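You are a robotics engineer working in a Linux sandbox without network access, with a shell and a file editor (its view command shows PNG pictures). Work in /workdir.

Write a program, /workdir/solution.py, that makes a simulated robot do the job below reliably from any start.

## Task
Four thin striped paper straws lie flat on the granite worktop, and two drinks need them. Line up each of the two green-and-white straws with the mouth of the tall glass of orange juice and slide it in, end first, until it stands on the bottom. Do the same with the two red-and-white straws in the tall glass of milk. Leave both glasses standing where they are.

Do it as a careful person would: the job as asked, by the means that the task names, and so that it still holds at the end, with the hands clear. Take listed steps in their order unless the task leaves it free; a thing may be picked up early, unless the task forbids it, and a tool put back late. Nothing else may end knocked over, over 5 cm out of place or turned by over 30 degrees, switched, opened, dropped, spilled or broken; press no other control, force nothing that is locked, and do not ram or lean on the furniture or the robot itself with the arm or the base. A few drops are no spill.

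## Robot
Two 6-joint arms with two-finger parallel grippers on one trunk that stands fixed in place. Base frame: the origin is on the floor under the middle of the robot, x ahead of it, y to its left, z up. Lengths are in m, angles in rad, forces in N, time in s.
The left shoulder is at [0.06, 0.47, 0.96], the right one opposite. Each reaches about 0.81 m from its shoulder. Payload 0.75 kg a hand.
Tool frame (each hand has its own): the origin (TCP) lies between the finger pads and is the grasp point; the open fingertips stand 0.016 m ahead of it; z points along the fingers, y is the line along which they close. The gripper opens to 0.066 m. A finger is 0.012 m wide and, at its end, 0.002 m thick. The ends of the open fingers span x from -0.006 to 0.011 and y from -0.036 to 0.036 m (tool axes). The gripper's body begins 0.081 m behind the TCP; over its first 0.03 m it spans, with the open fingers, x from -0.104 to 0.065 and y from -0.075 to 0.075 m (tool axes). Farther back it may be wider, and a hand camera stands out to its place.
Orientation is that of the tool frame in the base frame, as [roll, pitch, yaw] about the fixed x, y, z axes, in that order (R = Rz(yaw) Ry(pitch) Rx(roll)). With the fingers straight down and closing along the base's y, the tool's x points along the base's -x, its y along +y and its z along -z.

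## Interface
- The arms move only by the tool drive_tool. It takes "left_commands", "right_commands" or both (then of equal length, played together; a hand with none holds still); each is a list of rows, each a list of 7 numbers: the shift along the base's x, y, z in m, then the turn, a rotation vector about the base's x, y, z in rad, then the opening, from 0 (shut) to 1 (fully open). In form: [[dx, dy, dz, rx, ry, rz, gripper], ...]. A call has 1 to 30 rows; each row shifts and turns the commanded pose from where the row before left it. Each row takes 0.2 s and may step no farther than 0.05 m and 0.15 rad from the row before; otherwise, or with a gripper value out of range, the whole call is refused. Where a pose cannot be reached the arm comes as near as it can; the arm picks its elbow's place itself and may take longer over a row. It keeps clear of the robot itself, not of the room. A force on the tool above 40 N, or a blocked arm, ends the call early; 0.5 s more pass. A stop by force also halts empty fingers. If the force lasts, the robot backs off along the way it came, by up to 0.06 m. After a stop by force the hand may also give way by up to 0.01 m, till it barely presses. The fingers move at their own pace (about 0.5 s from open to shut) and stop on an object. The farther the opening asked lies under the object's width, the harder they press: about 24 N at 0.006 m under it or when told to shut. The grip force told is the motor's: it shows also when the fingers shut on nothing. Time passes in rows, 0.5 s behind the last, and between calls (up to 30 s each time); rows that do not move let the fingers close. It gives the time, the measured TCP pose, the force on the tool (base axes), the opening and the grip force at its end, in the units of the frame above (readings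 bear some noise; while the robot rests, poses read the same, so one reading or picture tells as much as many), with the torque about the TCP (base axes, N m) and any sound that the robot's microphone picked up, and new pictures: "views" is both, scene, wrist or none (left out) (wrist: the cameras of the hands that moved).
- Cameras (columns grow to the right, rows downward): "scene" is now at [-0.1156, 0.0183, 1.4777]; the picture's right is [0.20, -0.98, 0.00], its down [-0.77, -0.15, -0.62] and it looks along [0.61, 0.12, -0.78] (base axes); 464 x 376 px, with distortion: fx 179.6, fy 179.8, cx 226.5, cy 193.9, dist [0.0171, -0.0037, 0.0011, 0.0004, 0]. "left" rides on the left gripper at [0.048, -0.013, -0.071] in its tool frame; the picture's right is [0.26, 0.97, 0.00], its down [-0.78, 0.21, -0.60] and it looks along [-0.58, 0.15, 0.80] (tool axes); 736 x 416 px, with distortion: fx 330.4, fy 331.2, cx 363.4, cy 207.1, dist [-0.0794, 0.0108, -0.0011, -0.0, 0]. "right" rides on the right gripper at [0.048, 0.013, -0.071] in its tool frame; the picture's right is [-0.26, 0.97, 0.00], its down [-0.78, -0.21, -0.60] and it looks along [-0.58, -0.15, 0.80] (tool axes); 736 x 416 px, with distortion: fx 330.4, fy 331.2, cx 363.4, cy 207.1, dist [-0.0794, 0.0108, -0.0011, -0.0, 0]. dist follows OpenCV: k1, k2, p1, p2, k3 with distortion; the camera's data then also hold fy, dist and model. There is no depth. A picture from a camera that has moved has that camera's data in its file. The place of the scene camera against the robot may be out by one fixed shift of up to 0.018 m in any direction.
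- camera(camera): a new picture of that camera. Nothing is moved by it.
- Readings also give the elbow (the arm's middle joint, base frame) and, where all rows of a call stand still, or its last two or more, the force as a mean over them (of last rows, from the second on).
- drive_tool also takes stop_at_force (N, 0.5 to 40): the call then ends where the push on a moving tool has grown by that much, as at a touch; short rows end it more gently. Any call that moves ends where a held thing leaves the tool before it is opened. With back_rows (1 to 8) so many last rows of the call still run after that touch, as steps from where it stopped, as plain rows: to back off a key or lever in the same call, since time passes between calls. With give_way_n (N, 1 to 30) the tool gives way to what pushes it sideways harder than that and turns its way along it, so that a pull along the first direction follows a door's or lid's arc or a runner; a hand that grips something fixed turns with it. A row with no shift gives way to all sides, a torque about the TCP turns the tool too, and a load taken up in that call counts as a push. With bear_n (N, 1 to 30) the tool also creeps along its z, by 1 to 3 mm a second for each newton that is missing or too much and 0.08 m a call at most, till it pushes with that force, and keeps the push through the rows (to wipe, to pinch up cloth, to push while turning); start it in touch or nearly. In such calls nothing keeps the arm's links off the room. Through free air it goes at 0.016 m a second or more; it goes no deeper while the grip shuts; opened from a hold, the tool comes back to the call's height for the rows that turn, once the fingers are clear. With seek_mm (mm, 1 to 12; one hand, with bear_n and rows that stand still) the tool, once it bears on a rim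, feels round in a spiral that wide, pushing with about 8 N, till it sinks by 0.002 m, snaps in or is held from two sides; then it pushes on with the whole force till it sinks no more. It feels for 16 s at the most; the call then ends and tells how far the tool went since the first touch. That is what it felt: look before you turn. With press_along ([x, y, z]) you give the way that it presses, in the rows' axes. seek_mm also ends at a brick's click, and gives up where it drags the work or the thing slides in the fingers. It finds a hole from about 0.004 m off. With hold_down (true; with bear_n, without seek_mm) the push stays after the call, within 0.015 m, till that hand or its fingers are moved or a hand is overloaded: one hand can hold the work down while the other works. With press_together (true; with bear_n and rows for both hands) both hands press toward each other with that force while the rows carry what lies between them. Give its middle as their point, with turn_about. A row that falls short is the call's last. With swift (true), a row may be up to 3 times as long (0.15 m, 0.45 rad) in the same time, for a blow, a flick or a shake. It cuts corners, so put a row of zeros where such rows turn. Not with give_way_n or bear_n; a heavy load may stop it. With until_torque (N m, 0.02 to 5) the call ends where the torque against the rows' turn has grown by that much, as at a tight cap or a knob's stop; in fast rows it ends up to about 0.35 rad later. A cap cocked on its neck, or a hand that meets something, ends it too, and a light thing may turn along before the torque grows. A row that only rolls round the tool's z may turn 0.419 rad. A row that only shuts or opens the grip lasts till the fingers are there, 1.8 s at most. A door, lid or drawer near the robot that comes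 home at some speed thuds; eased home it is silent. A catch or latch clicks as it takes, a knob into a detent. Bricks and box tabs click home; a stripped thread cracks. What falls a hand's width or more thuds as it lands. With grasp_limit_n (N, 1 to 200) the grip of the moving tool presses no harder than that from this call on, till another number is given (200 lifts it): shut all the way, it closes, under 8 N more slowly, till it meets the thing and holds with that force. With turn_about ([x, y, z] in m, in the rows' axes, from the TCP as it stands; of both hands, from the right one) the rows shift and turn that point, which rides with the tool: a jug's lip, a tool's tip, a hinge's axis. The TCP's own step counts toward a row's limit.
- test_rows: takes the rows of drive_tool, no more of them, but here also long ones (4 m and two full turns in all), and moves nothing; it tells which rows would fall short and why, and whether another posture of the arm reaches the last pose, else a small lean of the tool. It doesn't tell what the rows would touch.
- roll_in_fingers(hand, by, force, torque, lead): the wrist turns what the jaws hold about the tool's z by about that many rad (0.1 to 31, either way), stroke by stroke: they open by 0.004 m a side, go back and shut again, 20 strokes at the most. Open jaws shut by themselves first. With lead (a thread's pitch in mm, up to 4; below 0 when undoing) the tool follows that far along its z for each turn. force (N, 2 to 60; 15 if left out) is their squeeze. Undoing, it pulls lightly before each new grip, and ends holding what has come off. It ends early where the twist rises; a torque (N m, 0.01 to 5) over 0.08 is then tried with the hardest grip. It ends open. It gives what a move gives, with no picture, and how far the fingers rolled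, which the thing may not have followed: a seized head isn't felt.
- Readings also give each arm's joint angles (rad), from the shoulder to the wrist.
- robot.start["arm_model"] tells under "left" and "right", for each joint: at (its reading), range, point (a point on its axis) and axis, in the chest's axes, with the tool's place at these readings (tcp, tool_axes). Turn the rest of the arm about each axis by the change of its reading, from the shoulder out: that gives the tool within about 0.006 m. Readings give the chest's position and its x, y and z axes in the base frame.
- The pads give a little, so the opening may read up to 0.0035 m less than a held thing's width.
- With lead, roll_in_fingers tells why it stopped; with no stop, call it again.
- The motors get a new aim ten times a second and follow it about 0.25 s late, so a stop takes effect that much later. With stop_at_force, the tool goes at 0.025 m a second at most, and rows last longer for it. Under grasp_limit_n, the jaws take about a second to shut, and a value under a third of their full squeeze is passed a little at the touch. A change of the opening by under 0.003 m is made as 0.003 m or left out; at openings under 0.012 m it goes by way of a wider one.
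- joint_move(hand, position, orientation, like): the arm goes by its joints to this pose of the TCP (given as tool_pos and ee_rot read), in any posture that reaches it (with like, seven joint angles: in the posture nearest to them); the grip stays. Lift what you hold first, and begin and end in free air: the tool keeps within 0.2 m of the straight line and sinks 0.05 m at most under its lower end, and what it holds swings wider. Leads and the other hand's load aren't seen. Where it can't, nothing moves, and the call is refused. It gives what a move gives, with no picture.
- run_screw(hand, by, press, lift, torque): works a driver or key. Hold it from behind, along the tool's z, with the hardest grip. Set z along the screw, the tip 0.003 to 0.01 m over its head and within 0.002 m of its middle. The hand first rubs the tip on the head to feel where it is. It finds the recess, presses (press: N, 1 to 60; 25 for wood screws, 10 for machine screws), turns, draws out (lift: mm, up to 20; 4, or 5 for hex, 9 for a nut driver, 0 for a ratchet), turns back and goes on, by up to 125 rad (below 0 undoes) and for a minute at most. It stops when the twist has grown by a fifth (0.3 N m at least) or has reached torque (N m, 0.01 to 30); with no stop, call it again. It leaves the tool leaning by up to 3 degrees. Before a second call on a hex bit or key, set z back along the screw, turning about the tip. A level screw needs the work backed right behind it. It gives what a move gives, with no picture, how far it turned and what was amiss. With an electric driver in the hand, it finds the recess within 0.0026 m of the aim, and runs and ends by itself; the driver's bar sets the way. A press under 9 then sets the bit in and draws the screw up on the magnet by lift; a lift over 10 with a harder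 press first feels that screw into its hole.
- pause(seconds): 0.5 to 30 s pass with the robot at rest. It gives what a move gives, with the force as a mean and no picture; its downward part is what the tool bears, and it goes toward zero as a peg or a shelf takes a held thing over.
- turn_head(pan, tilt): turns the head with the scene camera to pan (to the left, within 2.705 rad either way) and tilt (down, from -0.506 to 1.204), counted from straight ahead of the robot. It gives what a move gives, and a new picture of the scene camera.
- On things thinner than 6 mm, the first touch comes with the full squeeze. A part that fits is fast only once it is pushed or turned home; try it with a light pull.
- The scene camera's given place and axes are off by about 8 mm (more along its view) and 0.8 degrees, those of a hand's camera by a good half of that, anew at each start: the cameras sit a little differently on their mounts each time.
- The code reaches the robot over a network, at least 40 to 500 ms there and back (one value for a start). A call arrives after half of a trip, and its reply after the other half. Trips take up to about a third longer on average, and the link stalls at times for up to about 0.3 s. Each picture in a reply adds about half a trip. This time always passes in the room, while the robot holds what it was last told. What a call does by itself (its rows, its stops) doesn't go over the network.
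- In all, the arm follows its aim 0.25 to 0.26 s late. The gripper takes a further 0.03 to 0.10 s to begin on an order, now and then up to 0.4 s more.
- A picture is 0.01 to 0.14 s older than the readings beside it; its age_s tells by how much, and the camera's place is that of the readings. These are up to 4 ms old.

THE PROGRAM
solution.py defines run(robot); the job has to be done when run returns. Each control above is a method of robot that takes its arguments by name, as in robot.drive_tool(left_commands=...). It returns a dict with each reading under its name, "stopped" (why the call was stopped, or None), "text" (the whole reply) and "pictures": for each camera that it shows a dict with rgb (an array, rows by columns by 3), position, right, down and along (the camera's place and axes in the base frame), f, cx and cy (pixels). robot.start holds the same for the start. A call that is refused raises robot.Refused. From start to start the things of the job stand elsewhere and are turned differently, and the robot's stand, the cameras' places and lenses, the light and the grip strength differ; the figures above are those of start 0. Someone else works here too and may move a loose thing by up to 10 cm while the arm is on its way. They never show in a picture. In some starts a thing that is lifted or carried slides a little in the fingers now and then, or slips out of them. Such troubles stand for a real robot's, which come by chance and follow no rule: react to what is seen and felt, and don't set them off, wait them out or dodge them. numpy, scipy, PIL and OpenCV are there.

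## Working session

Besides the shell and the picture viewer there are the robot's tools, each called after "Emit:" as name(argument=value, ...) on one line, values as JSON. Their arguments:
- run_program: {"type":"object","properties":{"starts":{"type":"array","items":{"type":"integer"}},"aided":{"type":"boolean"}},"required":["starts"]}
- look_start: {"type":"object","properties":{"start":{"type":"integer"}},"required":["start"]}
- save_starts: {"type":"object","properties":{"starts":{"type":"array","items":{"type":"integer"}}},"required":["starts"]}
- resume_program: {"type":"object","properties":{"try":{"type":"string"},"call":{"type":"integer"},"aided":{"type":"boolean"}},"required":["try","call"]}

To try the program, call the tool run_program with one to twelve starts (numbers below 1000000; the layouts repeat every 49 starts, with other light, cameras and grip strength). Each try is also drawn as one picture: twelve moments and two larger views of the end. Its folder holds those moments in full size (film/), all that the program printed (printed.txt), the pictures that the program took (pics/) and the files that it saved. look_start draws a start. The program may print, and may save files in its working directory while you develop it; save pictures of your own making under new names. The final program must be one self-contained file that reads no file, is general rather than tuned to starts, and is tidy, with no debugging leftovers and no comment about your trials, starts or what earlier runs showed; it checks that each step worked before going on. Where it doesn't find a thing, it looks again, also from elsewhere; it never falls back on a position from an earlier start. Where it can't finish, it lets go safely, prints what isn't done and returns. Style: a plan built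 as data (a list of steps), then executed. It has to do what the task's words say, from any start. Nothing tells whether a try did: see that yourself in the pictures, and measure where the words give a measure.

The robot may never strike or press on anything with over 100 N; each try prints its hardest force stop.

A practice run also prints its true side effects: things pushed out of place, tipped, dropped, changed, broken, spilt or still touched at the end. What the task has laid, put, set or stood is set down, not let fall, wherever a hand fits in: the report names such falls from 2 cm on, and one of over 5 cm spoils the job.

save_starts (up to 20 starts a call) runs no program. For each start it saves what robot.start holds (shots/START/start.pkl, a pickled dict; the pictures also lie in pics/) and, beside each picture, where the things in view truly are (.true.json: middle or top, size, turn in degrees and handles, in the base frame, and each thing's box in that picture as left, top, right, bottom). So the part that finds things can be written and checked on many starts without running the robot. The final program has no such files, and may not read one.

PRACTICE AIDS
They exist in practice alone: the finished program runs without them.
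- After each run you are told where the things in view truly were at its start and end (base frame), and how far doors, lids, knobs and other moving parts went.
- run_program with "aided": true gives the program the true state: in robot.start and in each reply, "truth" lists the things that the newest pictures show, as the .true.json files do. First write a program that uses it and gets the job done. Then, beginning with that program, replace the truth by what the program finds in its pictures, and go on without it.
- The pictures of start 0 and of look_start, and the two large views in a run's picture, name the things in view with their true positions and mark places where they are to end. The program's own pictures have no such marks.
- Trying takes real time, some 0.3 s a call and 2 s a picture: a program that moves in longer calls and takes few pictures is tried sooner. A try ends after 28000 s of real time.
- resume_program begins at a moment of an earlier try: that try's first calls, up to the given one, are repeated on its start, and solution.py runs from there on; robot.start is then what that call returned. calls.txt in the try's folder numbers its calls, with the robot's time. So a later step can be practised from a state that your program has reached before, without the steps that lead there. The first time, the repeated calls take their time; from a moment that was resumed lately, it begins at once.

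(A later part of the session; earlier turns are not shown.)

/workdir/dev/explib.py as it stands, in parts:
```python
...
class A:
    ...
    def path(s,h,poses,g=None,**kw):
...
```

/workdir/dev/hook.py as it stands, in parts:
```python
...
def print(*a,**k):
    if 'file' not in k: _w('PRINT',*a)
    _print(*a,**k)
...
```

```bash
cd /workdir/dev; cat > t43.py <<'EOF'
import pickle,sys,glob,numpy as np,collections,os
tot=collections.Counter()
for d in sorted(glob.glob('/workdir/runs/0*_start*')):
    if not os.path.exists(d+'/log.pkl') or not (sys.argv[1]<=d.split('/')[-1][:3]<=sys.argv[2]): continue
    try: EV=pickle.load(open(d+'/log.pkl','rb'))[0]
    except Exception as e: continue
    last={};prev=None;X=[];k=0
    for i,(n,kw,r) in enumerate(EV):
        if 't' not in r: prev=None;k=0;continue
        if n=='drive_tool':
            h=[x for x in kw if x.endswith('commands')][0].split('_')[0];R=np.array(kw[h+'_commands']);g=round(R[-1,-1]*66,1)
            if prev and abs(R[:,:6]).max()==0 and last.get(h,0)>=11.9 and 0<g<8 and len(R)==1:
                k+=1;X.append((k,i,last[h],g,r['t']-prev['t'],prev[h+'_opening']*1e3,prev[h+'_grasp_force'],r[h+'_opening']*1e3,r[h+'_grasp_force'],'lim' if 'grasp_limit_n' in kw else ''))
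            last[h]=g
        prev=r
    if not X: continue
    med=np.median([x[4] for x in X])
    for x in X: tot[d.split('/')[-1][:3],min(x[0],3)]+=1
    ev=[x for x in X if med+3>x[4]>med+.45 or x[8]>8]
    if ev: print(d[-11:],'med %.1f'%med,' | '.join('k%d #%d %s>%s %.1fs %.1f/%.1f>%.1f/%.1f%s'%x for x in ev[:6]))
print(tot)
EOF
python t43.py 012 030
```

```text
/023_start0 med 1.3 k9 #124 12.0>5.3 2.0s 11.8/0.0>4.8/0.2
023_start27 med 1.3 k1 #197 12.0>5.6 1.8s 12.1/0.8>6.2/0.2
024_start28 med 1.0 k1 #40 12.0>5.6 2.6s 12.1/0.0>5.9/0.1
024_start40 med 1.1 k1 #40 12.0>5.6 1.9s 12.2/1.1>6.3/0.1
/024_start8 med 1.0 k3 #469 12.0>5.4 1.8s 12.0/0.0>5.8/0.0
026_start21 med 0.9 k57 #196 13.0>5.1 1.7s 13.2/0.0>5.1/2.9 | k58 #434 13.0>5.1 1.5s 13.2/0.0>5.1/2.6 | k69 #627 13.0>4.9 1.7s 12.4/0.1>4.1/0.0
026_start28 med 1.0 k63 #299 13.0>5.1 1.5s 13.3/0.0>5.5/1.7
026_start31 med 1.0 k41 #146 13.0>5.5 3.2s 11.9/0.1>5.6/0.3 | k43 #150 13.0>5.5 1.8s 11.5/0.0>5.6/0.6 | k46 #156 13.0>5.3 1.0s 11.9/0.1>2.8/22.6 | k27 #262 13.0>5.9 1.5s 12.3/0.1>7.0/1.9 | k67 #375 13.0>4.9 1.7s 12.3/0.0>4.2/0.2 | k63 #569 13.0>5.1 1.6s 12.9/0.0>5.3/3.5
026_start40 med 1.1 k60 #413 13.0>5.1 1.7s 13.2/0.1>5.3/3.2 | k56 #550 13.0>5.1 1.6s 12.5/0.1>5.6/0.1 | k69 #586 13.0>4.9 1.8s 12.5/0.0>4.0/0.0 | k58 #785 13.0>5.1 1.7s 13.2/0.1>5.3/3.8
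/026_start5 med 1.0 k70 #239 13.0>4.9 1.8s 12.6/0.1>4.4/0.4 | k46 #525 13.0>5.3 2.9s 11.6/0.1>5.4/0.1 | k64 #575 13.0>4.9 0.8s 12.9/0.0>3.4/27.5 | k64 #778 13.0>4.9 1.5s 12.6/0.1>4.1/0.0
/026_start8 med 1.0 k63 #382 13.0>5.1 1.7s 13.1/0.0>5.1/2.2 | k49 #530 13.0>5.3 1.5s 13.0/0.8>5.9/0.0
/028_start3 med 1.1 k1 #163 13.0>5.6 1.7s 13.5/1.3>5.5/2.2
028_start31 med 1.0 k1 #99 13.0>5.6 1.5s 12.3/0.2>5.3/0.0
/029_start7 med 1.0 k1 #192 13.0>5.6 1.7s 13.2/0.0>4.8/0.1
030_start13 med 1.0 k1 #213 13.0>5.6 1.7s 13.0/1.2>5.1/0.1
030_start15 med 1.2 k1 #43 13.0>5.6 1.7s 13.9/3.7>6.5/0.3
030_start16 med 1.0 k1 #42 13.0>5.6 1.6s 13.9/2.7>5.9/0.1
030_start17 med 1.1 k2 #250 13.0>5.6 0.9s 13.0/0.0>4.7/16.8 | k5 #291 13.0>5.6 1.8s 11.5/0.0>5.3/0.1
Counter({('026', 3): 1421, ('024', 3): 352, ('030', 3): 194, ('028', 3): 81, ('029', 3): 67, ('024', 1): 66, ('024', 2): 48, ('030', 1): 42, ('023', 3): 37, ('029', 1): 34, ('030', 2): 34, ('028', 1): 33, ('028', 2): 28, ('026', 1): 24, ('026', 2): 24, ('023', 1): 22, ('029', 2): 20, ('023', 2): 13})
```

```bash
cd /workdir; ls; cat build.sh; wc -l src/*; ls dev runs | head -120
```

```text
__pycache__
build.sh
dev
dump.py
lay.py
mont.py
pics
runs
shots
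solution.py
src
start0
#!/bin/sh
cd /workdir; cat src/*.py > solution.py; [ "$1" = final ] || cat dev/hook.py >> solution.py; python -m py_compile solution.py && wc -l solution.py
  142 src/a_geometry.py
   81 src/b_arm.py
  276 src/c_views.py
  216 src/d_find.py
  307 src/e_plan.py
  506 src/f_job.py
 1528 total
dev:
closings.py
ed.py
exp_dent.py
exp_grip2.py
exp_grip3.py
exp_sync.py
explib.py
feels.py
feels2.py
grip.py
hook.py
kin.py
load.py
plot.py
replay.py
rp.py
slam0.py
squeeze.py
t1.py
t10.py
t11.py
t12.py
t13.py
t2.py
t20.py
t21.py
t22.py
t23.py
t3.py
t30.py
t31.py
t32.py
t33.py
t34.py
t35.py
t36.py
t37.py
t38.py
t39.py
t4.py
t40.py
t41.py
t42.py
t43.py
t5.py
t6.py
t7.py
t8.py
t9.py

runs:
004_start0
005_start0
006_start0
007_start0
008_start0
009_start0
010_start1
010_start15
010_start21
010_start27
010_start42
010_start8
011_start0
011_start18
011_start5
012_start18
013_start5
014_start5
015_start5
016_start5
017_start5
018_start5
019_start5
020_start5
021_start5
022_start5
023_start0
023_start1
023_start18
023_start21
023_start22
023_start27
023_start28
023_start31
023_start40
023_start44
023_start5
023_start8
024_start1
024_start21
024_start22
024_start28
024_start31
024_start40
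024_start5
024_start8
025_start28
025_start40
025_start8
026_start21
026_start28
026_start31
026_start40
026_start5
026_start8
027_start1
027_start31
028_start1
028_start2
028_start3
028_start31
028_start4
028_start40
028_start6
028_start8
029_start10
029_start31
029_start4
```

```bash
cd /workdir; cat src/f_job.py
```

```text
# ---------------------------------------------------------------- doing the job

# Joint readings of the left arm; the right one mirrors them.
PARK = np.array([0.19, -0.52, 1.57, 0.0, 2.05, 0.19])
SURVEY = np.array([[-0.40, -0.37, 1.50, 0, 1.96, -0.35], [-0.82, 0.29, 0.81, 0, 1.89, 0.10],
                   [-0.74, 0.35, 0.65, 0, 1.74, -1.70], [-0.27, -0.17, 1.36, 0, 1.31, 2.70],
                   [-0.70, 0.39, 0.63, 0, 1.27, 2.40]])
# A firm grip flattens a paper straw, and a force limit acts too late on so thin a thing.
# The fingers come to rest within a millimetre of what is asked, so they are sent to the
# straw's width again and again, till they happen to press it lightly.
NEAR_OPENING, PINCH_WIDTH, PINCH_TRIES = 0.013, 0.0056, 40
HOLDING_FORCE, FAINT_FORCE, GRIP_STIFFNESS = 1.0, 0.5, 3800.0
# Shoulder and elbow begin to follow only once their reading lies this far over their command.
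LAG_FORWARD = np.array([np.inf, 0.008, 0.005, np.inf, np.inf, np.inf])
LAG_BACKWARD = np.array([-np.inf, 0.037, 0.012, -np.inf, -np.inf, -np.inf])
ATTEMPTS = 7


def mirrored(joints, arm):
    side = SIDE[arm.hand]
    return joints * [side, 1, 1, side, 1, side]


def glass_outline(mouth, radius=GLASS_RADIUS):
    ring = radius * heading(np.arange(6) * np.pi / 3)
    return np.concatenate([mouth + ring, mouth + ring[::2] + (BOTTOM + 0.02 - RIM) * UP])


class Job:
    """The steps of the plan, and the moves and looks that they are made of."""

    def __init__(self, robot):
        self.robot = robot
        self.arms = [Arm(hand, robot.start) for hand in SIDE]
        self.scene = Scene(self.arms)
        self.worker, self.watcher = self.arms
        self.load_colour = None
        self.way = None
        self.trail = []  # the poses passed on the way down into a glass
        self.used_eyes = []  # where the present stage has looked from
        self.swings = itertools.cycle([0.0, 0.2, 0.1])
        self.counted = dict.fromkeys(DRINKS, 0)

    # -- moves

    def move(self, arm, control, **arguments):
        """One call that moves this arm; anything but its plain end is trouble."""
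        try:
            reply = getattr(self.robot, control)(**arguments)
            for each in self.arms:
                each.update(reply)
            fault = reply["stopped"] or ("out of reach" if "out of reach" in reply["text"] else None)
        except self.robot.Refused as refusal:
            fault = "refused, %s" % refusal
        if fault:
            arm.sent, arm.anchored = arm.read_joints, False
            raise Trouble("the %s arm stopped: %s" % (arm.hand, fault))

    def anchor(self, arm):
        """Command the arm to where it is, so that its command is known exactly."""
        arm.sent, arm.anchored = np.clip(arm.read_joints, JOINT_LOW, JOINT_HIGH), True
        position, axes, _, _ = forward(arm.hand, arm.sent)
        with contextlib.suppress(Trouble):
            self.move(arm, "joint_move", hand=arm.hand, position=position.tolist(),
                      orientation=Rotation.from_matrix(axes).as_euler("xyz").tolist(),
                      like=np.insert(arm.sent, 2, 0).tolist())

    def send(self, arm, nodes, opening=None):
        """Command these joint readings one after the other; the tool goes straight between them."""
        arm.asked_opening = arm.asked_opening if opening is None else opening
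        grip = float(min(arm.asked_opening / FULL_OPENING, 1.0))
        nodes = np.clip(nodes, JOINT_LOW - 0.04, JOINT_HIGH + 0.04)
        positions, axes, _, _ = forward(arm.hand, np.vstack([arm.sent, nodes]))
        rows = []
        for shift, spin in zip(np.diff(positions, axis=0), turn_between(axes[:-1], axes[1:])):
            count = int(max(np.linalg.norm(shift) / 0.04, np.linalg.norm(spin) / 0.13)) + 1
            rows += [(np.r_[shift, spin] / count).tolist() + [grip]] * count
        for first in range(0, len(rows), 30):
            self.move(arm, "drive_tool", **{arm.hand + "_commands": rows[first:first + 30]})
        arm.sent = nodes[-1]

    def grip(self, arm, opening):
        self.send(arm, [arm.sent], opening)

    def sweep(self, arm, nodes, opening=None):
        """Move evenly through these joint readings, in free air."""
        if not arm.anchored:
            self.anchor(arm)
        between = []
        for last, node in zip([arm.sent, *nodes], nodes):
            positions, axes, _, _ = forward(arm.hand, along([last, node], 41))
            length = np.linalg.norm(np.diff(positions, axis=0), axis=1).max() * 40
            angle = np.linalg.norm(turn_between(axes[:-1], axes[1:]), axis=1).max() * 40
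            count = int(max(length / 0.039, angle / 0.128, np.abs(node - last).max() / 0.2)) + 1
            between.extend(along([last, node], count + 1)[1:])
        self.send(arm, between, opening)

    def travel(self, arm, joints, opening=None):
        """Go to these true joint angles by a free way."""
        arm.asked_opening = arm.asked_opening if opening is None else opening
        self.sweep(arm, self.scene.route(arm, joints) - arm.errors[:6])

    def park(self, arm):
        joints = mirrored(PARK, arm) + arm.errors[:6]
        if np.abs(arm.joints - joints).max() > 0.2:
            self.travel(arm, joints, FULL_OPENING if arm.load is None else None)

    def nudge(self, arm, position, axes, lowering=False):
        """Move the command by what the tool lacks to this true pose, which makes up for its sag.

        First the play is taken up, within which friction keeps a joint from following.
        """
        lack, lag = arm.lack(position, axes), arm.read_joints - arm.sent
        lag = np.where(lack > 0.003, np.minimum(lag, LAG_FORWARD), lag)
        if not lowering:
            lag = np.where(lack < -0.003, np.maximum(lag, LAG_BACKWARD), lag)
        taut = arm.read_joints - lag
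        self.send(arm, [taut, taut + lack] if np.abs(taut - arm.sent).max() > 0.005 else [taut + lack])

    def settle(self, arm, position, axes, tries=3):
        """Nudge until the fingertips, or the free end of a held straw, are where they belong."""
        point = GRIP if arm.load is None else arm.load[1]
        for _ in range(tries):
            now, now_axes = arm.pose()
            miss = position + axes @ point - now - now_axes @ point
            if np.hypot(*miss[:2]) < 0.002 and abs(miss[2]) < 0.008:
                break
            self.nudge(arm, position, axes)

    def rise(self, arm, height):
        """Bring the fingertips straight up to this height over the worktop."""
        position, axes = arm.pose()
        self.nudge(arm, np.r_[position[:2], TOP + FINGERTIP + height], axes)

    def feel_down(self, arm, position, axes, depth=0.01):
        """Lower the tool till it bears on something or is `depth` past this pose, then ease off.

        Gives the height over the pose at which it stopped.
        """
        height, followed, stalls = arm.pose()[0][2] - position[2], arm.sent, 0
        for _ in range(20):
            self.nudge(arm, position + (height - 0.0035) * UP, axes, lowering=True)
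            last, height = height, arm.pose()[0][2] - position[2]
            stalls = stalls + 1 if last - height < 0.0012 else 0
            if stalls == 0 or height > last + 0.002:
                followed = arm.sent
            if height < -depth:
                return height
            if stalls >= (2 if height < 0.008 else 3):
                self.send(arm, [followed])
                return height
        raise Trouble("the %s hand does not come down" % arm.hand)

    def lower_to_top(self, arm, position, axes):
        self.settle(arm, position + 0.012 * approach(axes), axes)
        if self.feel_down(arm, position, axes) > 0.01:
            raise Trouble("the fingers met something over the worktop")

    def feels_straw(self, arm):
        for _ in range(3):
            if arm.squeeze > FAINT_FORCE:
                return True
            self.grip(arm, arm.asked_opening)
        return False

    def close_on_straw(self, arm):
        width = PINCH_WIDTH
        for _ in range(PINCH_TRIES):
            with contextlib.suppress(Trouble):  # A grip that grazes the straw is told as a loss.
                self.grip(arm, width)
            aim = arm.opening - arm.squeeze / GRIP_STIFFNESS
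            if arm.squeeze > HOLDING_FORCE and aim < width - 0.0004:
                return
            if arm.squeeze < FAINT_FORCE and arm.opening < width - 0.0006:
                width = arm.opening + 0.0002  # The straw is thinner than thought, or not there.
                if width < 0.0042:
                    break
            self.grip(arm, NEAR_OPENING)
        raise Trouble("the fingers missed the straw")

    # -- looks

    def picture(self, arm):
        picture = self.robot.camera(camera=arm.hand)["pictures"][arm.hand]
        view = View(arm, picture, self.scene.other(arm))
        if self.scene.worktop:
            self.scene.worktop.add(view)
        return view

    def look_at(self, arm, points, other_poses=()):
        """A picture of these points, from a place that this stage has not used yet."""
        self.travel(arm, self.scene.viewpoint(arm, points, other_poses, self.used_eyes), FULL_OPENING)
        view = self.picture(arm)
        self.used_eyes = self.used_eyes[-2:] + [view.eye]
        return view

    def look_around(self):
        """Pictures of the whole worktop from both hands, from other places each time."""
        views, shift = [], next(self.swings) * np.array([1, -0.3, 0, 0, 0, -1])
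        for arm in self.arms:
            self.park(self.scene.other(arm))
            for joints in SURVEY + shift:
                self.travel(arm, mirrored(joints, arm) + arm.errors[:6], FULL_OPENING)
                views.append(self.picture(arm))
        return views

    def note_lying(self, views, colour):
        """Bring the list of lying straws up to date with these views."""
        straws = []
        for straw in self.scene.lying[colour]:
            refined = refine_lying(views, colour, straw)
            if refined is not None or straw_shown(views, colour, straw)[1] < 0.25:
                straws.append(straw if refined is None else refined)
        self.scene.lying[colour] = []
        for straw in straws + find_lying(views, colour):
            if not any(same_straw(straw, known) for known in self.scene.lying[colour]):
                self.scene.lying[colour].append(straw)

    def note_glass(self, views, drink):
        """Bring a glass's place up to date; gives how far it has shifted, or None if it is not seen."""
        mouth = find_glass(views, drink, self.scene.glasses[drink])
        if mouth is None:
            return None
        shift, self.scene.glasses[drink] = mouth - self.scene.glasses[drink], mouth
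        self.scene.standing[drink] = [ends + shift for ends in self.scene.standing[drink]]
        return shift

    def note_standing(self, views, colour):
        drink, most = DRINKS[colour], 2 - len(self.scene.lying[colour])
        straws = find_standing(views, colour, self.scene.glasses[drink], most)
        self.counted[colour] = len(straws)
        # Straws that were put in but are not seen now are still kept clear of.
        unseen = self.scene.standing[drink] if len(straws) < most else []
        self.scene.standing[drink] = straws + unseen[:2]

    def held_straw(self):
        position, axes = self.worker.pose()
        return position + self.worker.load @ axes.T

    def find_load(self, seen, above=0.0):
        """The straw in the worker's fingers, by the watcher's view and the worker's own, or None."""
        views = [seen, self.picture(self.worker)]
        return find_held(views, self.load_colour, self.worker.pose(), self.worker.load, above)

    def measure_load(self, seen):
        """Bring the straw's place in the fingers up to date; gives how far it has shifted."""
        load = self.find_load(seen, OVER_DRINK)
        if load is None:
            raise Trouble("the straw is not seen in the fingers")
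        shift, self.worker.load = np.abs(load - self.worker.load).max(), load
        return shift

    def holds_straw(self):
        """Tell by the squeeze or, where that is too faint, by a look."""
        arm = self.worker
        if arm.load is not None and not self.feels_straw(arm):
            arm.load = self.find_load(self.look_at(self.watcher, along(self.held_straw(), 9)))
        return arm.load is not None

    def sight_straw(self, grasp, position, axes, straw):
        """Correct a grasp's pose, and the straw's ends, by a picture from close over them."""
        view = self.picture(grasp.arm)
        seen = refine_lying([view], self.load_colour, straw)
        if seen is None or distance_to_segment(along(seen, 9)[1:-1], straw).max() > 0.008:
            self.note_lying([view], self.load_colour)
            raise Trouble("the straw is not where it was")
        swing = about(2, np.cross(unit(straw[1] - straw[0]), unit(seen[1] - seen[0]))[2])
        return seen[0] + swing @ (position - straw[0]), swing @ axes, seen

    # -- steps

    def unfold(self):
        for arm in self.arms:
            park = mirrored(PARK, arm)
            self.sweep(arm, [np.r_[arm.joints[0], park[1:5], arm.joints[5]], park], FULL_OPENING)

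    def survey(self):
        self.scene.worktop = None
        views = self.look_around()
        self.scene.worktop = Worktop(self.arms, views)
        glasses = {drink: find_glass(views, drink) for drink in DRINKS.values()}
        if any(mouth is None for mouth in glasses.values()):
            raise Trouble("a glass was not found")
        self.scene.glasses = glasses
        self.scene.lying = {colour: find_lying(views, colour) for colour in DRINKS}

    def inspect_glass(self, colour):
        if self.worker.load is not None:
            return
        mouth = self.scene.glasses[DRINKS[colour]]
        points = np.r_[glass_outline(mouth), glass_outline(mouth + 0.06 * UP, 0.05)[:6]]
        views = [self.look_at(arm, points) for arm in self.arms]
        self.note_glass(views, DRINKS[colour])
        self.note_standing(views, colour)

    def take_stock(self, colour):
        """Search for a straw that is neither lying, nor held, nor standing where it was seen."""
        def missing():
            return 2 - len(self.scene.lying[colour]) - self.counted[colour] - (self.worker.load is not None)

        if missing() > 0 and self.worker.load is None:
            self.inspect_glass(colour)
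            if missing() > 0:
                views = self.look_around()
                for each, drink in DRINKS.items():
                    self.note_glass(views, drink)
                    self.note_lying(views, each)

    def pick_up(self, colour):
        if self.worker.load is not None:
            if self.load_colour == colour:
                return
            self.lay_down()
        scene, straws = self.scene, self.scene.lying[colour]
        if not straws:
            raise Trouble("no %s straw was found on the worktop" % colour)
        self.withdraw()
        grasp = scene.best_grasp(straws, DRINKS[colour], self.arms)
        if grasp is not None:
            self.pinch(grasp, colour)
            return
        grasps = [grasp for arm in self.arms for straw in straws
                  for grasp in scene.grasps(arm, straw, (0.03, 0.06, 0.09))]
        if not grasps:
            raise Trouble("no %s straw is within reach" % colour)
        self.pinch(min(grasps, key=lambda grasp: grasp.cost), colour)
        self.lay_down()
        raise Trouble("the straw first had to be laid within better reach")

    def pinch(self, grasp, colour):
        arm, scene = grasp.arm, self.scene
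        self.worker, self.watcher, self.load_colour = arm, scene.other(arm), colour
        (position, axes), straw = grasp.pose, grasp.straw
        scene.failed_pinches.append(position)
        self.travel(arm, arm.solve(position + HOVER * approach(axes), axes), LOOK_OPENING)
        for height in (HOVER, 0.025):
            self.settle(arm, position + height * approach(axes), axes, 2)
            position, axes, straw = self.sight_straw(grasp, position, axes, straw)
        arm.asked_opening = PINCH_OPENING
        # Of leaning fingers only the lower one can push the straw, so it is set down nearer to it.
        position = position + 0.009 * axes[2, 1] * axes[:, 1]
        self.lower_to_top(arm, position, axes)
        self.grip(arm, NEAR_OPENING)
        if abs(axes[2, 1]) > 0.1:
            self.feel_down(arm, position, axes)  # Closing has lifted the lower one of leaning fingers.
        self.close_on_straw(arm)
        self.rise(arm, 0.025)
        if not self.feels_straw(arm):
            self.feel_down(arm, position, axes)  # It may hang on faintly, and is not to fall.
            raise Trouble("the straw did not come up with the fingers")
        arm.load = grasp.load
        scene.lying[colour] = [each for each in scene.lying[colour] if each is not grasp.straw]
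        scene.failed_pinches.pop()
        self.rise(arm, HOVER + 0.01)

    def lay_down(self):
        arm, colour = self.worker, self.load_colour
        self.park(self.watcher)
        position, axes = self.scene.resting_place(arm, arm.load, DRINKS[colour])
        self.travel(arm, arm.solve(position + HOVER * UP, axes))
        self.settle(arm, position + 0.03 * UP, axes)
        self.lower_to_top(arm, position, axes)
        self.scene.lying[colour].append(position + arm.load @ axes.T)
        self.grip(arm, LOOK_OPENING)
        arm.load = None
        self.rise(arm, HOVER + 0.01)
        self.note_lying([self.picture(arm)], colour)

    def line_up(self, colour):
        arm, scene, drink = self.worker, self.scene, DRINKS[colour]
        self.park(self.watcher)
        way = self.way = scene.insertion(arm, arm.load, drink)
        if way is None:
            self.lay_down()
            raise Trouble("the straw does not go in as it was held")
        self.travel(arm, arm.solve(*way.pose(arm.load, 0.0)))
        self.settle(arm, *way.pose(arm.load, 0.0))
        points = np.r_[glass_outline(scene.glasses[drink]), along(self.held_straw(), 7)[2:],
                       way.feet[1] + np.outer([0.08, 0.11, 0.14], unit(way.leans[1]))]
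        ahead = [arm.solve(*way.pose(arm.load, 1.0)), arm.solve(*way.retreat(arm.load))]
        seen = self.look_at(self.watcher, points, ahead)
        shift, slip = self.note_glass([seen], drink), self.measure_load(seen)
        if shift is None:
            self.note_glass([self.look_at(self.watcher, glass_outline(scene.glasses[drink], 0.12))], drink)
        if shift is None or np.linalg.norm(shift) > 0.01:
            raise Trouble("the glass of %s is not where it was" % drink)
        if slip > 0.02:
            raise Trouble("the straw has shifted in the fingers")
        way.feet += shift
        self.settle(arm, *way.pose(arm.load, 0.0))

    def descend(self, shares):
        for share in shares:
            self.trail.append(self.worker.pose())
            self.settle(self.worker, *self.way.pose(self.worker.load, share), 2)

    def foot_in_glass(self, drink):
        return np.linalg.norm((self.held_straw()[1] - self.scene.glasses[drink])[:2]) < BORE_RADIUS + 0.002

    def enter(self, colour):
        self.descend((0.1, 0.25))
        seen = self.picture(self.watcher)
        shift, slip = self.note_glass([seen], DRINKS[colour]), self.measure_load(seen)
        if slip > 0.02 or (shift is not None and np.linalg.norm(shift) > 0.01):
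            raise Trouble("the straw or the glass has shifted")
        if not self.foot_in_glass(DRINKS[colour]):
            raise Trouble("the straw has missed the mouth")

    def slide_down(self, colour):
        arm = self.worker
        self.descend((0.45, 0.65, 0.82, 0.93))
        with contextlib.suppress(Trouble):  # On the bottom the straw may slide in the fingers.
            self.feel_down(arm, *self.way.pose(arm.load, 1.0), depth=0.0)
        self.measure_load(self.picture(self.watcher))
        if self.held_straw()[1, 2] > BOTTOM + 0.014:
            raise Trouble("the straw stopped short of the bottom")

    def let_go(self, colour):
        arm = self.worker
        self.scene.standing[DRINKS[colour]].append(self.held_straw()[::-1])
        position, axes = arm.pose()
        self.send(arm, [arm.sent] * 3, RELEASE_OPENING)
        arm.load, self.trail = None, []
        self.nudge(arm, position + self.way.withdrawal, axes)
        self.grip(arm, FULL_OPENING)

    def check_standing(self, colour, count):
        self.note_standing([self.picture(arm) for arm in self.arms], colour)
        if self.counted[colour] < count:
            raise Trouble("the straw is not seen standing in the glass")

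    def withdraw(self):
        for arm in (self.worker, self.watcher):
            self.park(arm)

    # -- after trouble

    def recover(self):
        """Bring the working hand back into free air, and find out whether it has its straw."""
        arm = self.worker
        while self.trail:
            self.settle(arm, *self.trail.pop(), 1 if self.trail else 3)
        if arm.pose()[0][2] < TOP + HOVER:
            if arm.load is None:
                self.grip(arm, PINCH_OPENING)
            self.rise(arm, HOVER + 0.01)
        self.holds_straw()

    def give_up(self):
        if self.worker.load is not None:
            self.lay_down()

    def attempt(self, name, action, *arguments):
        """Do one step; tells whether it worked."""
        try:
            getattr(self, action)(*arguments)
        except Trouble as trouble:
            print("%s: %s" % (name, trouble))
            return False
        return True

    def carry_out(self, stage):
        """Do a stage's steps, from the first one again after trouble; tells whether it is done."""
        self.used_eyes = []
        for _ in range(ATTEMPTS):
            for step in stage.steps:
                if not self.attempt(stage.name, *step):
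                    break
                if step is stage.steps[-1] or (stage.count and self.counted[stage.colour] >= stage.count):
                    return True
            self.attempt(stage.name, "recover")
        self.attempt(stage.name, "give_up")
        return False


@dataclass
class Stage:
    """Steps to be done in order; they end early once `count` straws of `colour` stand in their glass."""
    name: str
    steps: list
    colour: str = None
    count: int = 0


def build_plan():
    def straw_steps(colour, count):
        actions = ("take_stock", "pick_up", "line_up", "enter", "slide_down", "let_go")
        return [(action, colour) for action in actions] + [("check_standing", colour, count)]

    plan = [Stage("raise the hands", [("unfold",)]), Stage("survey the worktop", [("survey",)])]
    plan += [Stage("stand %s straw %d in the %s" % (colour, count, drink),
                   straw_steps(colour, count), colour, count)
             for colour, drink in DRINKS.items() for count in (1, 2)]
    plan += [Stage("see both %s straws in the %s" % (colour, drink),
                   [("inspect_glass", colour)] + straw_steps(colour, 2), colour, 2)
             for colour, drink in DRINKS.items()]
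    return plan + [Stage("take the hands clear", [("withdraw",)])]


def run(robot):
    job = Job(robot)
    for stage in build_plan():
        if (stage.count and not job.scene.glasses) or not job.carry_out(stage):
            print("not done:", stage.name)
```

```bash
cd /workdir; cat src/a_geometry.py src/b_arm.py; cat dev/hook.py; cat dev/exp_grip3.py; cat dev/t43.py; cat dev/closings.py
```

```text
"""Stand the green straws in the orange juice and the red straws in the milk.

The hand cameras first map the worktop; the grain of the granite ties their
pictures together and shows how far each joint reads off.  Each straw is then
pinched near one end, measured in the fingers, lined up with the mouth of its
glass, slid down until it meets the bottom, and let go.
"""
import contextlib
import copy
import functools
import itertools
from dataclasses import dataclass

import cv2
import numpy as np
from scipy.spatial.transform import Rotation

# Sizes of the things (m).  Heights are over the floor.
TOP = 0.900
STRAW_LENGTH, STRAW_RADIUS, STRIPE_PITCH = 0.197, 0.003, 0.00888
GLASS_RADIUS, RIM_RADIUS, BORE_RADIUS = 0.033, 0.031, 0.029
BOTTOM, LEVEL, OVER_DRINK, RIM = TOP + 0.014, TOP + 0.060, TOP + 0.070, TOP + 0.150
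CLUTTER_HEIGHT = 0.07
DRINKS = {"green": "juice", "red": "milk"}

UP = np.array([0.0, 0.0, 1.0])
DOWN = np.diag([-1.0, 1.0, -1.0])


class Trouble(Exception):
    """A step did not work out; the text says how."""


# ---------------------------------------------------------------- geometry

def unit(v):
    return v / np.maximum(np.linalg.norm(v, axis=-1, keepdims=True), 1e-12)


def turn(vector):
    """Rotation matrices for rotation vectors."""
    vector = np.asarray(vector, float)
    return Rotation.from_rotvec(vector.reshape(-1, 3)).as_matrix().reshape(vector.shape + (3,))


def turn_between(start, end):
    """Rotation vector that takes the axes `start` to the axes `end`."""
    return Rotation.from_matrix(end @ np.swapaxes(start, -1, -2)).as_rotvec()


def about(axis, angle):
    """Rotation matrices about the x (0), y (1) or z (2) axis."""
    angle = np.asarray(angle, float)
    i, j = (axis + 1) % 3, (axis + 2) % 3
    matrix = np.zeros(angle.shape + (3, 3))
    matrix[..., axis, axis] = 1
    matrix[..., i, i] = matrix[..., j, j] = np.cos(angle)
    matrix[..., j, i] = np.sin(angle)
    matrix[..., i, j] = -np.sin(angle)
    return matrix


def heading(angle):
    """Level unit vectors."""
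    return np.stack([np.cos(angle), np.sin(angle), np.zeros_like(angle)], -1)


def along(ends, count):
    """Evenly spaced points from ends[0] to ends[1]."""
    return np.linspace(ends[0], ends[1], count)


def distance_to_segment(points, ends):
    span = ends[1] - ends[0]
    share = np.clip((points - ends[0]) @ span / (span @ span), 0, 1)
    return np.linalg.norm(points - ends[0] - share[..., None] * span, axis=-1)


# ---------------------------------------------------------------- the arms' build

SIDE = {"left": 1, "right": -1}
SHOULDER = {hand: np.array([0.06, 0.47 * side, 0.96]) for hand, side in SIDE.items()}
UPPER_ARM, FOREARM, HAND_LENGTH = np.array([0.0595, 0.0, 0.3]), 0.3, 0.2
FULL_OPENING, FINGERTIP = 0.066, 0.016
GRIP = np.array([0.002, 0.0, FINGERTIP - STRAW_RADIUS])  # a pinched straw passes through here
# Joint ranges, kept off the stops, the stretched elbow and the straight wrist.
JOINT_LOW = np.array([-2.9, -1.7, 0.42, -2.9, 0.30, -2.9])
JOINT_HIGH = np.array([2.9, 1.17, 2.9, 2.9, 2.13, 2.9])


def forward(hand, joints):
    """TCP position, tool axes, elbow and wrist for joint angles (..., 6)."""
    q = np.moveaxis(np.asarray(joints, float), -1, 0)
    axes = about(2, q[0]) @ about(1, q[1])
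    elbow = SHOULDER[hand] + axes @ UPPER_ARM
    axes = axes @ about(1, q[2])
    wrist = elbow + FOREARM * axes[..., 2]
    axes = axes @ about(2, q[3]) @ about(1, q[4]) @ about(2, q[5])
    return wrist + HAND_LENGTH * axes[..., 2], axes, elbow, wrist


def inverse(hand, position, axes, least_elbow=0.0):
    """Joint angles (elbow up, wrist bent forward) for tool poses, or as near as the elbow allows."""
    x, y, z = np.moveaxis(position - HAND_LENGTH * axes[..., 2] - SHOULDER[hand], -1, 0)
    upper, crank = np.linalg.norm(UPPER_ARM), np.arctan2(UPPER_ARM[0], UPPER_ARM[2])
    cosine = (x * x + y * y + z * z - upper ** 2 - FOREARM ** 2) / (2 * upper * FOREARM)
    bend = np.maximum(np.arccos(np.clip(cosine, -1, 1)), least_elbow - crank)
    swing = np.arctan2(y, x)
    lift = np.arctan2(np.hypot(x, y), z) - crank - np.arctan2(
        FOREARM * np.sin(bend), upper + FOREARM * np.cos(bend))
    rest = np.swapaxes(about(2, swing) @ about(1, lift + bend + crank), -1, -2) @ axes
    return np.stack([swing, lift, bend + crank, np.arctan2(rest[..., 1, 2], rest[..., 0, 2]),
                     np.arccos(np.clip(rest[..., 2, 2], -1, 1)),
                     np.arctan2(rest[..., 2, 1], -rest[..., 2, 0])], -1)


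def within_range(joints):
    return np.all((joints > JOINT_LOW) & (joints < JOINT_HIGH), axis=-1)


def hand_balls(opening):
    """Balls (x, y, z, radius in the tool frame) that enclose fingers, gripper and cameras."""
    balls = [(0.052, 0, -0.082, 0.026), (-0.085, 0, -0.11, 0.036), (-0.045, 0, -0.12, 0.03),
             (0, 0, -0.14, 0.04), (0, 0, -0.18, 0.04), (0, 0, -0.21, 0.04)]
    finger = [(0.002, 0.001, 0.009, 0.008), (0.002, 0.005, -0.008, 0.013), (0, 0.009, -0.028, 0.02),
              (-0.012, 0.013, -0.052, 0.02), (0.012, 0.013, -0.052, 0.02),
              (-0.015, 0.016, -0.072, 0.022), (0.015, 0.016, -0.072, 0.022)]
    for side in (-1, 1):
        balls += [(x, side * (opening / 2 + y), z, radius) for x, y, z, radius in finger]
        balls += [(x, side * y, -0.098, 0.024) for x in (-0.015, 0.015) for y in (0.02, 0.055)]
    return np.array(balls)


def behind_finger(eye, rays, opening):
    """Which rays from the hand's camera (both in the tool frame) meet a finger."""
    hidden = np.zeros(rays.shape[:-1], bool)
    for depth in np.arange(0.01, 0.125, 0.003):
        x, y, z = np.moveaxis(eye + depth * rays, -1, 0)
        back, out = FINGERTIP + 0.002 - z, np.abs(y) - opening / 2
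        hidden |= ((back > 0) & (np.abs(x - 0.002) < 0.009 + 0.27 * back)
                   & (out > 0.05 * back - 0.002) & (out < 0.006 + 0.4 * back))
    return hidden


class Arm:
    """One arm with its camera, and what is known of the errors of their readings."""

    # Spread of the errors: six joint zeros, camera shift and turn, shoulder shift.
    ERROR_SPREAD = np.array([0.02, 0.02, 0.02, 0.05, 0.05, 0.07] + [0.004] * 3 + [0.008] * 3
                            + [0.002] * 3)

    def __init__(self, hand, start):
        self.hand = hand
        self.errors = np.zeros(15)
        self.update(start)
        # The commanded joint angles; they are only roughly known till the arm is anchored.
        self.sent, self.anchored = self.read_joints, False
        self.asked_opening = self.opening
        position, axes, _, _ = forward(hand, self.read_joints)
        eye, eye_axes = camera_pose(start["pictures"][hand])
        self.mount = (eye - position) @ axes, axes.T @ eye_axes
        self.lens = Lens(start["pictures"][hand])
        self.load = None

    def update(self, reply):
        self.read_joints = inverse(self.hand, np.array(reply[self.hand + "_tool_pos"], float),
                                   Rotation.from_euler("xyz", reply[self.hand + "_ee_rot"]).as_matrix())
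        self.opening, self.squeeze = reply[self.hand + "_opening"], reply[self.hand + "_grasp_force"]
        self.upward_force = reply[self.hand + "_contact_force"][2]

    @property
    def joints(self):
        """True joint angles now."""
        return self.read_joints + self.errors[:6]

    def pose(self, joints=None):
        """True tool pose, now or at these true joint angles."""
        position, axes, _, _ = forward(self.hand, self.joints if joints is None else joints)
        return position + self.errors[12:], axes

    def solve(self, position, axes):
        """True joint angles for true tool poses."""
        return inverse(self.hand, position - self.errors[12:], axes)

    def lack(self, position, axes):
        """How far the joints have to turn to come as near as they can to this true pose."""
        goal = inverse(self.hand, position - self.errors[12:], axes, JOINT_LOW[2] + self.errors[2])
        return (goal - self.joints + np.pi) % (2 * np.pi) - np.pi

    def reaches(self, joints):
        return within_range(joints - self.errors[:6])

    def true_mount(self, errors=None):
        errors = self.errors if errors is None else errors
        return self.mount[0] + errors[6:9], turn(errors[9:12]) @ self.mount[1]

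    def camera(self, read_joints, errors=None):
        """True camera pose at these joint readings."""
        errors = self.errors if errors is None else errors
        position, axes, _, _ = forward(self.hand, read_joints + errors[:6])
        eye, eye_axes = self.true_mount(errors)
        return position + axes @ eye + errors[12:], axes @ eye_axes

    def finger_mask(self, opening):
        """Which of the lens's coarse rays the fingers hide."""
        eye, eye_axes = self.true_mount()
        rays = self.lens.rays @ eye_axes.T
        hidden = behind_finger(eye, rays, opening)
        if self.load is not None:
            # A pinched straw shows between the fingertips, however narrow the gap.
            x, y, _ = np.moveaxis(eye + rays * (GRIP[2] - eye[2]) / rays[..., 2:], -1, 0)
            hidden &= ~((rays[..., 2] > 0) & (x > -0.02) & (np.abs(y) < 0.008))
        return hidden

    def balls(self, joints, opening):
        """Centres and radii of balls that enclose the hand and the arm."""
        position, axes, elbow, wrist = forward(self.hand, joints)
        hand = hand_balls(opening)
        centres = position[..., None, :] + hand[:, :3] @ np.swapaxes(axes, -1, -2)
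        links = [elbow + share * (wrist - elbow) for share in np.arange(0, 1, 0.15)]
        links += [elbow + share * (SHOULDER[self.hand] - elbow) for share in (0.2, 0.4)]
        return (np.concatenate([centres, np.stack(links, -2)], -2) + self.errors[12:],
                np.r_[hand[:, 3], [0.045] * len(links)])


# ======== development hook ========
import pickle as _pk, traceback as _tb, time as _tm
_LOG=open('dev.txt','w');_EV=[];_ST={'t':0,'truth':None,'n':0}
def _w(*a):
    with np.printoptions(precision=4,suppress=True,linewidth=250): print('%6.1f'%_ST['t'],*a,file=_LOG,flush=True)
class _Robot:
    def __init__(s,r): s._r=r;s.start=r.start;s.Refused=r.Refused;s.keep('start',{},r.start)
    def keep(s,name,kw,rep):
        d={k:v for k,v in rep.items() if k!='pictures'};d['pictures']={c:{k:v for k,v in p.items() if k!='rgb'} for c,p in (rep.get('pictures') or {}).items()}
        _EV.append((name,kw,d));_ST['t']=rep.get('t',_ST['t']);_ST['n']=len(_EV)-1
        if rep.get('truth'): _ST['truth']=rep['truth']
        tx=rep.get('text','')
        extra=[l for l in tx.split('\n') if not l.startswith(('t:','left','right','chest','head'))]
        extra+=[l for l in tx.split('\n') if 'out of reach' in l]
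        if name in('drive_tool','joint_move') and (rep.get('stopped') or extra): _w('   REPLY',rep.get('stopped'),extra)
    def __getattr__(s,name):
        f=getattr(s._r,name)
        def g(**kw):
            rep=f(**kw);s.keep(name,kw,rep);return rep
        return g
def _wrap(owner,name,after=None,before=None):
    f=owner[name] if isinstance(owner,dict) else getattr(owner,name)
    def g(*a,**k):
        if before: before(*a,**k)
        r=f(*a,**k)
        if after: after(r,*a,**k)
        return r
    if isinstance(owner,dict): owner[name]=g
    else: setattr(owner,name,g)
def _sent(r,job,arm,poses,*a,**k):
    _CALLS.append(('send',[],(arm.hand,_ST['n'],len(poses),arm.anchored),{},(arm.sent,arm.read_joints,arm.pose()[0])))
    p,R=arm.pose()
    _w('   #%d'%_ST['n'],arm.hand[0],'p',p,'lag',((forward(arm.hand,arm.read_joints)[0]-forward(arm.hand,arm.sent)[0])*1e3).round(1),((arm.read_joints-arm.sent)*1e3).round().astype(int),'F %.0f'%arm.upward_force,'op %.1f/%.1f/%.1f'%(arm.asked_opening*1e3,arm.opening*1e3,arm.squeeze),'' if arm.load is None else 'foot %s'%(p+R@arm.load[1]).round(4),'q',arm.joints.round(2))
_wrap(Job,'send',_sent)
def _nudged(r,job,arm,p,R,**k):
    pt=GRIP if arm.load is None else arm.load[1];n,A=arm.pose();_w('        miss',((n+A@pt-p-R@pt)*1e3).round(1),np.degrees(turn_between(R,A)).round(1))
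_wrap(Job,'nudge',_nudged)
def _pic(v,job,arm):
    wt=job.scene.worktop;e,A=arm.camera(v.shot.read_joints)
    _w('   #%d PIC'%_ST['n'],arm.hand,'ties',wt and sum(t[0] is v.shot for t in wt.ties),'off',((v.eye-e)*1e3).round(1),np.degrees(turn_between(A,v.shot.axes)).round(2));v.n=_ST['n'];_LAST[:]=[v];_CALLS.append(('pic',_vs([v]),(),{},None))
    if wt:
        for t in _ST['truth'] or []:
            if t['name']=='paper straw' and (t['centre'][2]>.905): _w('        TRUE',t)
_wrap(Job,'picture',_pic)
for _n in [n for n in vars(Job) if n in 'survey pick_up pinch lay_down line_up enter slide_down let_go check_standing withdraw recover look_at park feel_down look_around inspect_glass give_up close_on_straw anchor'.split()]:
    _wrap(Job,_n,(lambda n:lambda r,*a,**k:r is not None and n=='feel_down' and _w('  touch at',r))(_n),(lambda n:lambda job,*a,**k:_w(n.upper(),[x for x in a if isinstance(x,(str,int))]))(_n))
_wrap(Job,'survey',lambda r,job:_w(job.scene.glasses,job.scene.lying,[(np.degrees(a.errors[:6]).round(1),(a.errors[6:9]*1e3).round(1)) for a in job.arms]))
_CALLS=[];_LAST=[]
def _vs(views): return [(v.n,v.shot.arm.hand,v.eye,v.shot.axes,v.shot.arm.errors) for v in views]
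def _rec(n):
    def after(r,views,*a,**k):
        _CALLS.append((n,_vs(views),a,k,r));_w('  ',n,[v.n for v in views],a[0],'->',None if r is None else np.array(r).round(4).tolist())
    return after
for _n in ('find_glass','find_held','find_standing','find_lying'): _wrap(globals(),_n,_rec(_n))
_wrap(Job,'sight_straw',lambda r,job,g,p,R,s:(_w('   sight',((r[2]-s)*1e3).round(1).tolist(),'shift',((r[0]-p)*1e3).round(1)),_CALLS.append(('sight',_vs(_LAST),(job.load_colour,s),{},r[2]))))
_wrap(Scene,'best_grasp',lambda g,*a,**k:_w('   grasp',g and (g.arm.hand,round(g.cost,2),g.pose[0],g.pose[1][:,2],g.load.round(4).tolist())))
_wrap(Job,'line_up',lambda r,job,*a:_w('   way cost',job.way.cost,'feet',(job.way.feet-job.scene.glasses[DRINKS[a[0]]]).round(4).tolist(),'leans',job.way.leans.round(2).tolist(),'pointing',job.way.pointing))
_run=run;_print=print
def print(*a,**k):
    if 'file' not in k: _w('PRINT',*a)
    _print(*a,**k)
def run(robot):
    try: _run(_Robot(robot))
    except Exception: _w(_tb.format_exc());raise
    finally: _w('END cpu',_tm.process_time(),__import__('resource').getrusage(0)[:3]);_pk.dump((_EV,_CALLS),open('log.pkl','wb'))

def _series(self,arm):
    p,R=arm.pose();rnd=np.random.default_rng(1)
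    for k in range(6):
        for w in [.0056]+[.026,.013,.0056]*4+[.026]:
            self.attempt('x','grip',arm,w)
        self.rise(arm,.012)
        if k<5:
            self.feel_down(arm,p+rnd.uniform(-.002,.002)*R[:,1],R);self.grip(arm,.013)
    self.rise(arm,HOVER+.02)
    raise Trouble('series done')
Job.close_on_straw=_series
def _run(robot):
    job=Job(robot);job.unfold();job.survey()
    for colour in DRINKS:
        for straw in list(job.scene.lying[colour]):
            try:
                job.withdraw()
                g=job.scene.best_grasp([straw],DRINKS[colour],job.arms)
                if g: job.pinch(g,colour)
            except Trouble as t:
                if 'series' not in str(t): print(colour,t)
                job.attempt('r','recover')
import pickle,sys,glob,numpy as np,collections,os
tot=collections.Counter()
for d in sorted(glob.glob('/workdir/runs/0*_start*')):
    if not os.path.exists(d+'/log.pkl') or not (sys.argv[1]<=d.split('/')[-1][:3]<=sys.argv[2]): continue
    try: EV=pickle.load(open(d+'/log.pkl','rb'))[0]
    except Exception as e: continue
    last={};prev=None;X=[];k=0
    for i,(n,kw,r) in enumerate(EV):
        if 't' not in r: prev=None;k=0;continue
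        if n=='drive_tool':
            h=[x for x in kw if x.endswith('commands')][0].split('_')[0];R=np.array(kw[h+'_commands']);g=round(R[-1,-1]*66,1)
            if prev and abs(R[:,:6]).max()==0 and last.get(h,0)>=11.9 and 0<g<8 and len(R)==1:
                k+=1;X.append((k,i,last[h],g,r['t']-prev['t'],prev[h+'_opening']*1e3,prev[h+'_grasp_force'],r[h+'_opening']*1e3,r[h+'_grasp_force'],'lim' if 'grasp_limit_n' in kw else ''))
            last[h]=g
        prev=r
    if not X: continue
    med=np.median([x[4] for x in X])
    for x in X: tot[d.split('/')[-1][:3],min(x[0],3)]+=1
    ev=[x for x in X if med+3>x[4]>med+.45 or x[8]>8]
    if ev: print(d[-11:],'med %.1f'%med,' | '.join('k%d #%d %s>%s %.1fs %.1f/%.1f>%.1f/%.1f%s'%x for x in ev[:6]))
print(tot)
import re,sys,glob
for f in sorted(glob.glob('/workdir/runs/%s_start%s/dev.txt'%(sys.argv[1],sys.argv[2] if len(sys.argv)>2 else '*'))):
    L=open(f).read().split('\n');print(f.split('/')[-2])
    for i,l in enumerate(L):
        if 'CLOSE_ON_STRAW' in l:
            t=[x for x in L[i-4:i] if 'touch at' in x];out=[];z=None;last=None;end=''
            y=[re.search(r'op ([\d.]+)/([\d.]+)/([\d.]+)',m) for m in L[i-5:i]];y=[(float(r[2]),r[3]) for r in y if r];y=y[-1] if y else None
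            for m in L[i+1:]:
                if 'PRINT' in m: end=m.split(':',1)[1][-60:-40] if 'left the tool' in m else m.split(':',1)[1][:40]
                if 'REPLY' in m: continue
                if ' #' not in m and 'miss' not in m or 'PRINT' in m: break
                r=re.search(r'#(\d+) (\w) p \[(.*?)\].*F (\S+) op ([\d.]+)/([\d.]+)/([\d.]+)',m)
                if r and float(r[5])>=10: y=float(r[6]),r[7]
                if r and float(r[5])<10:
                    if z and float(r[3].split()[2])>float(z[2])+.003 and '^' not in out: out.append('^')
                    a=float(r[5]);pre=''
                    if y: pre='[%.1f%s>%.1f]'%(y[0],'' if float(y[1])<.5 else '/'+y[1],2*(y[0]+round((a+12)/2-y[0]))-12);y=None
                    out.append(('%s:'%r[5] if r[5]!=last else '')+pre+'%s/%s'%(r[6],r[7]));z=z or (r[1],r[2],r[3].split()[2],r[4]);last=r[5]
            if z: print('  ',' '.join(z),'T%.1f'%(1e3*float(t[-1].split()[-1])) if t else '','n%d'%len(out),' '.join(out[-int(sys.argv[3]) if len(sys.argv)>3 else -9:]),end)
```

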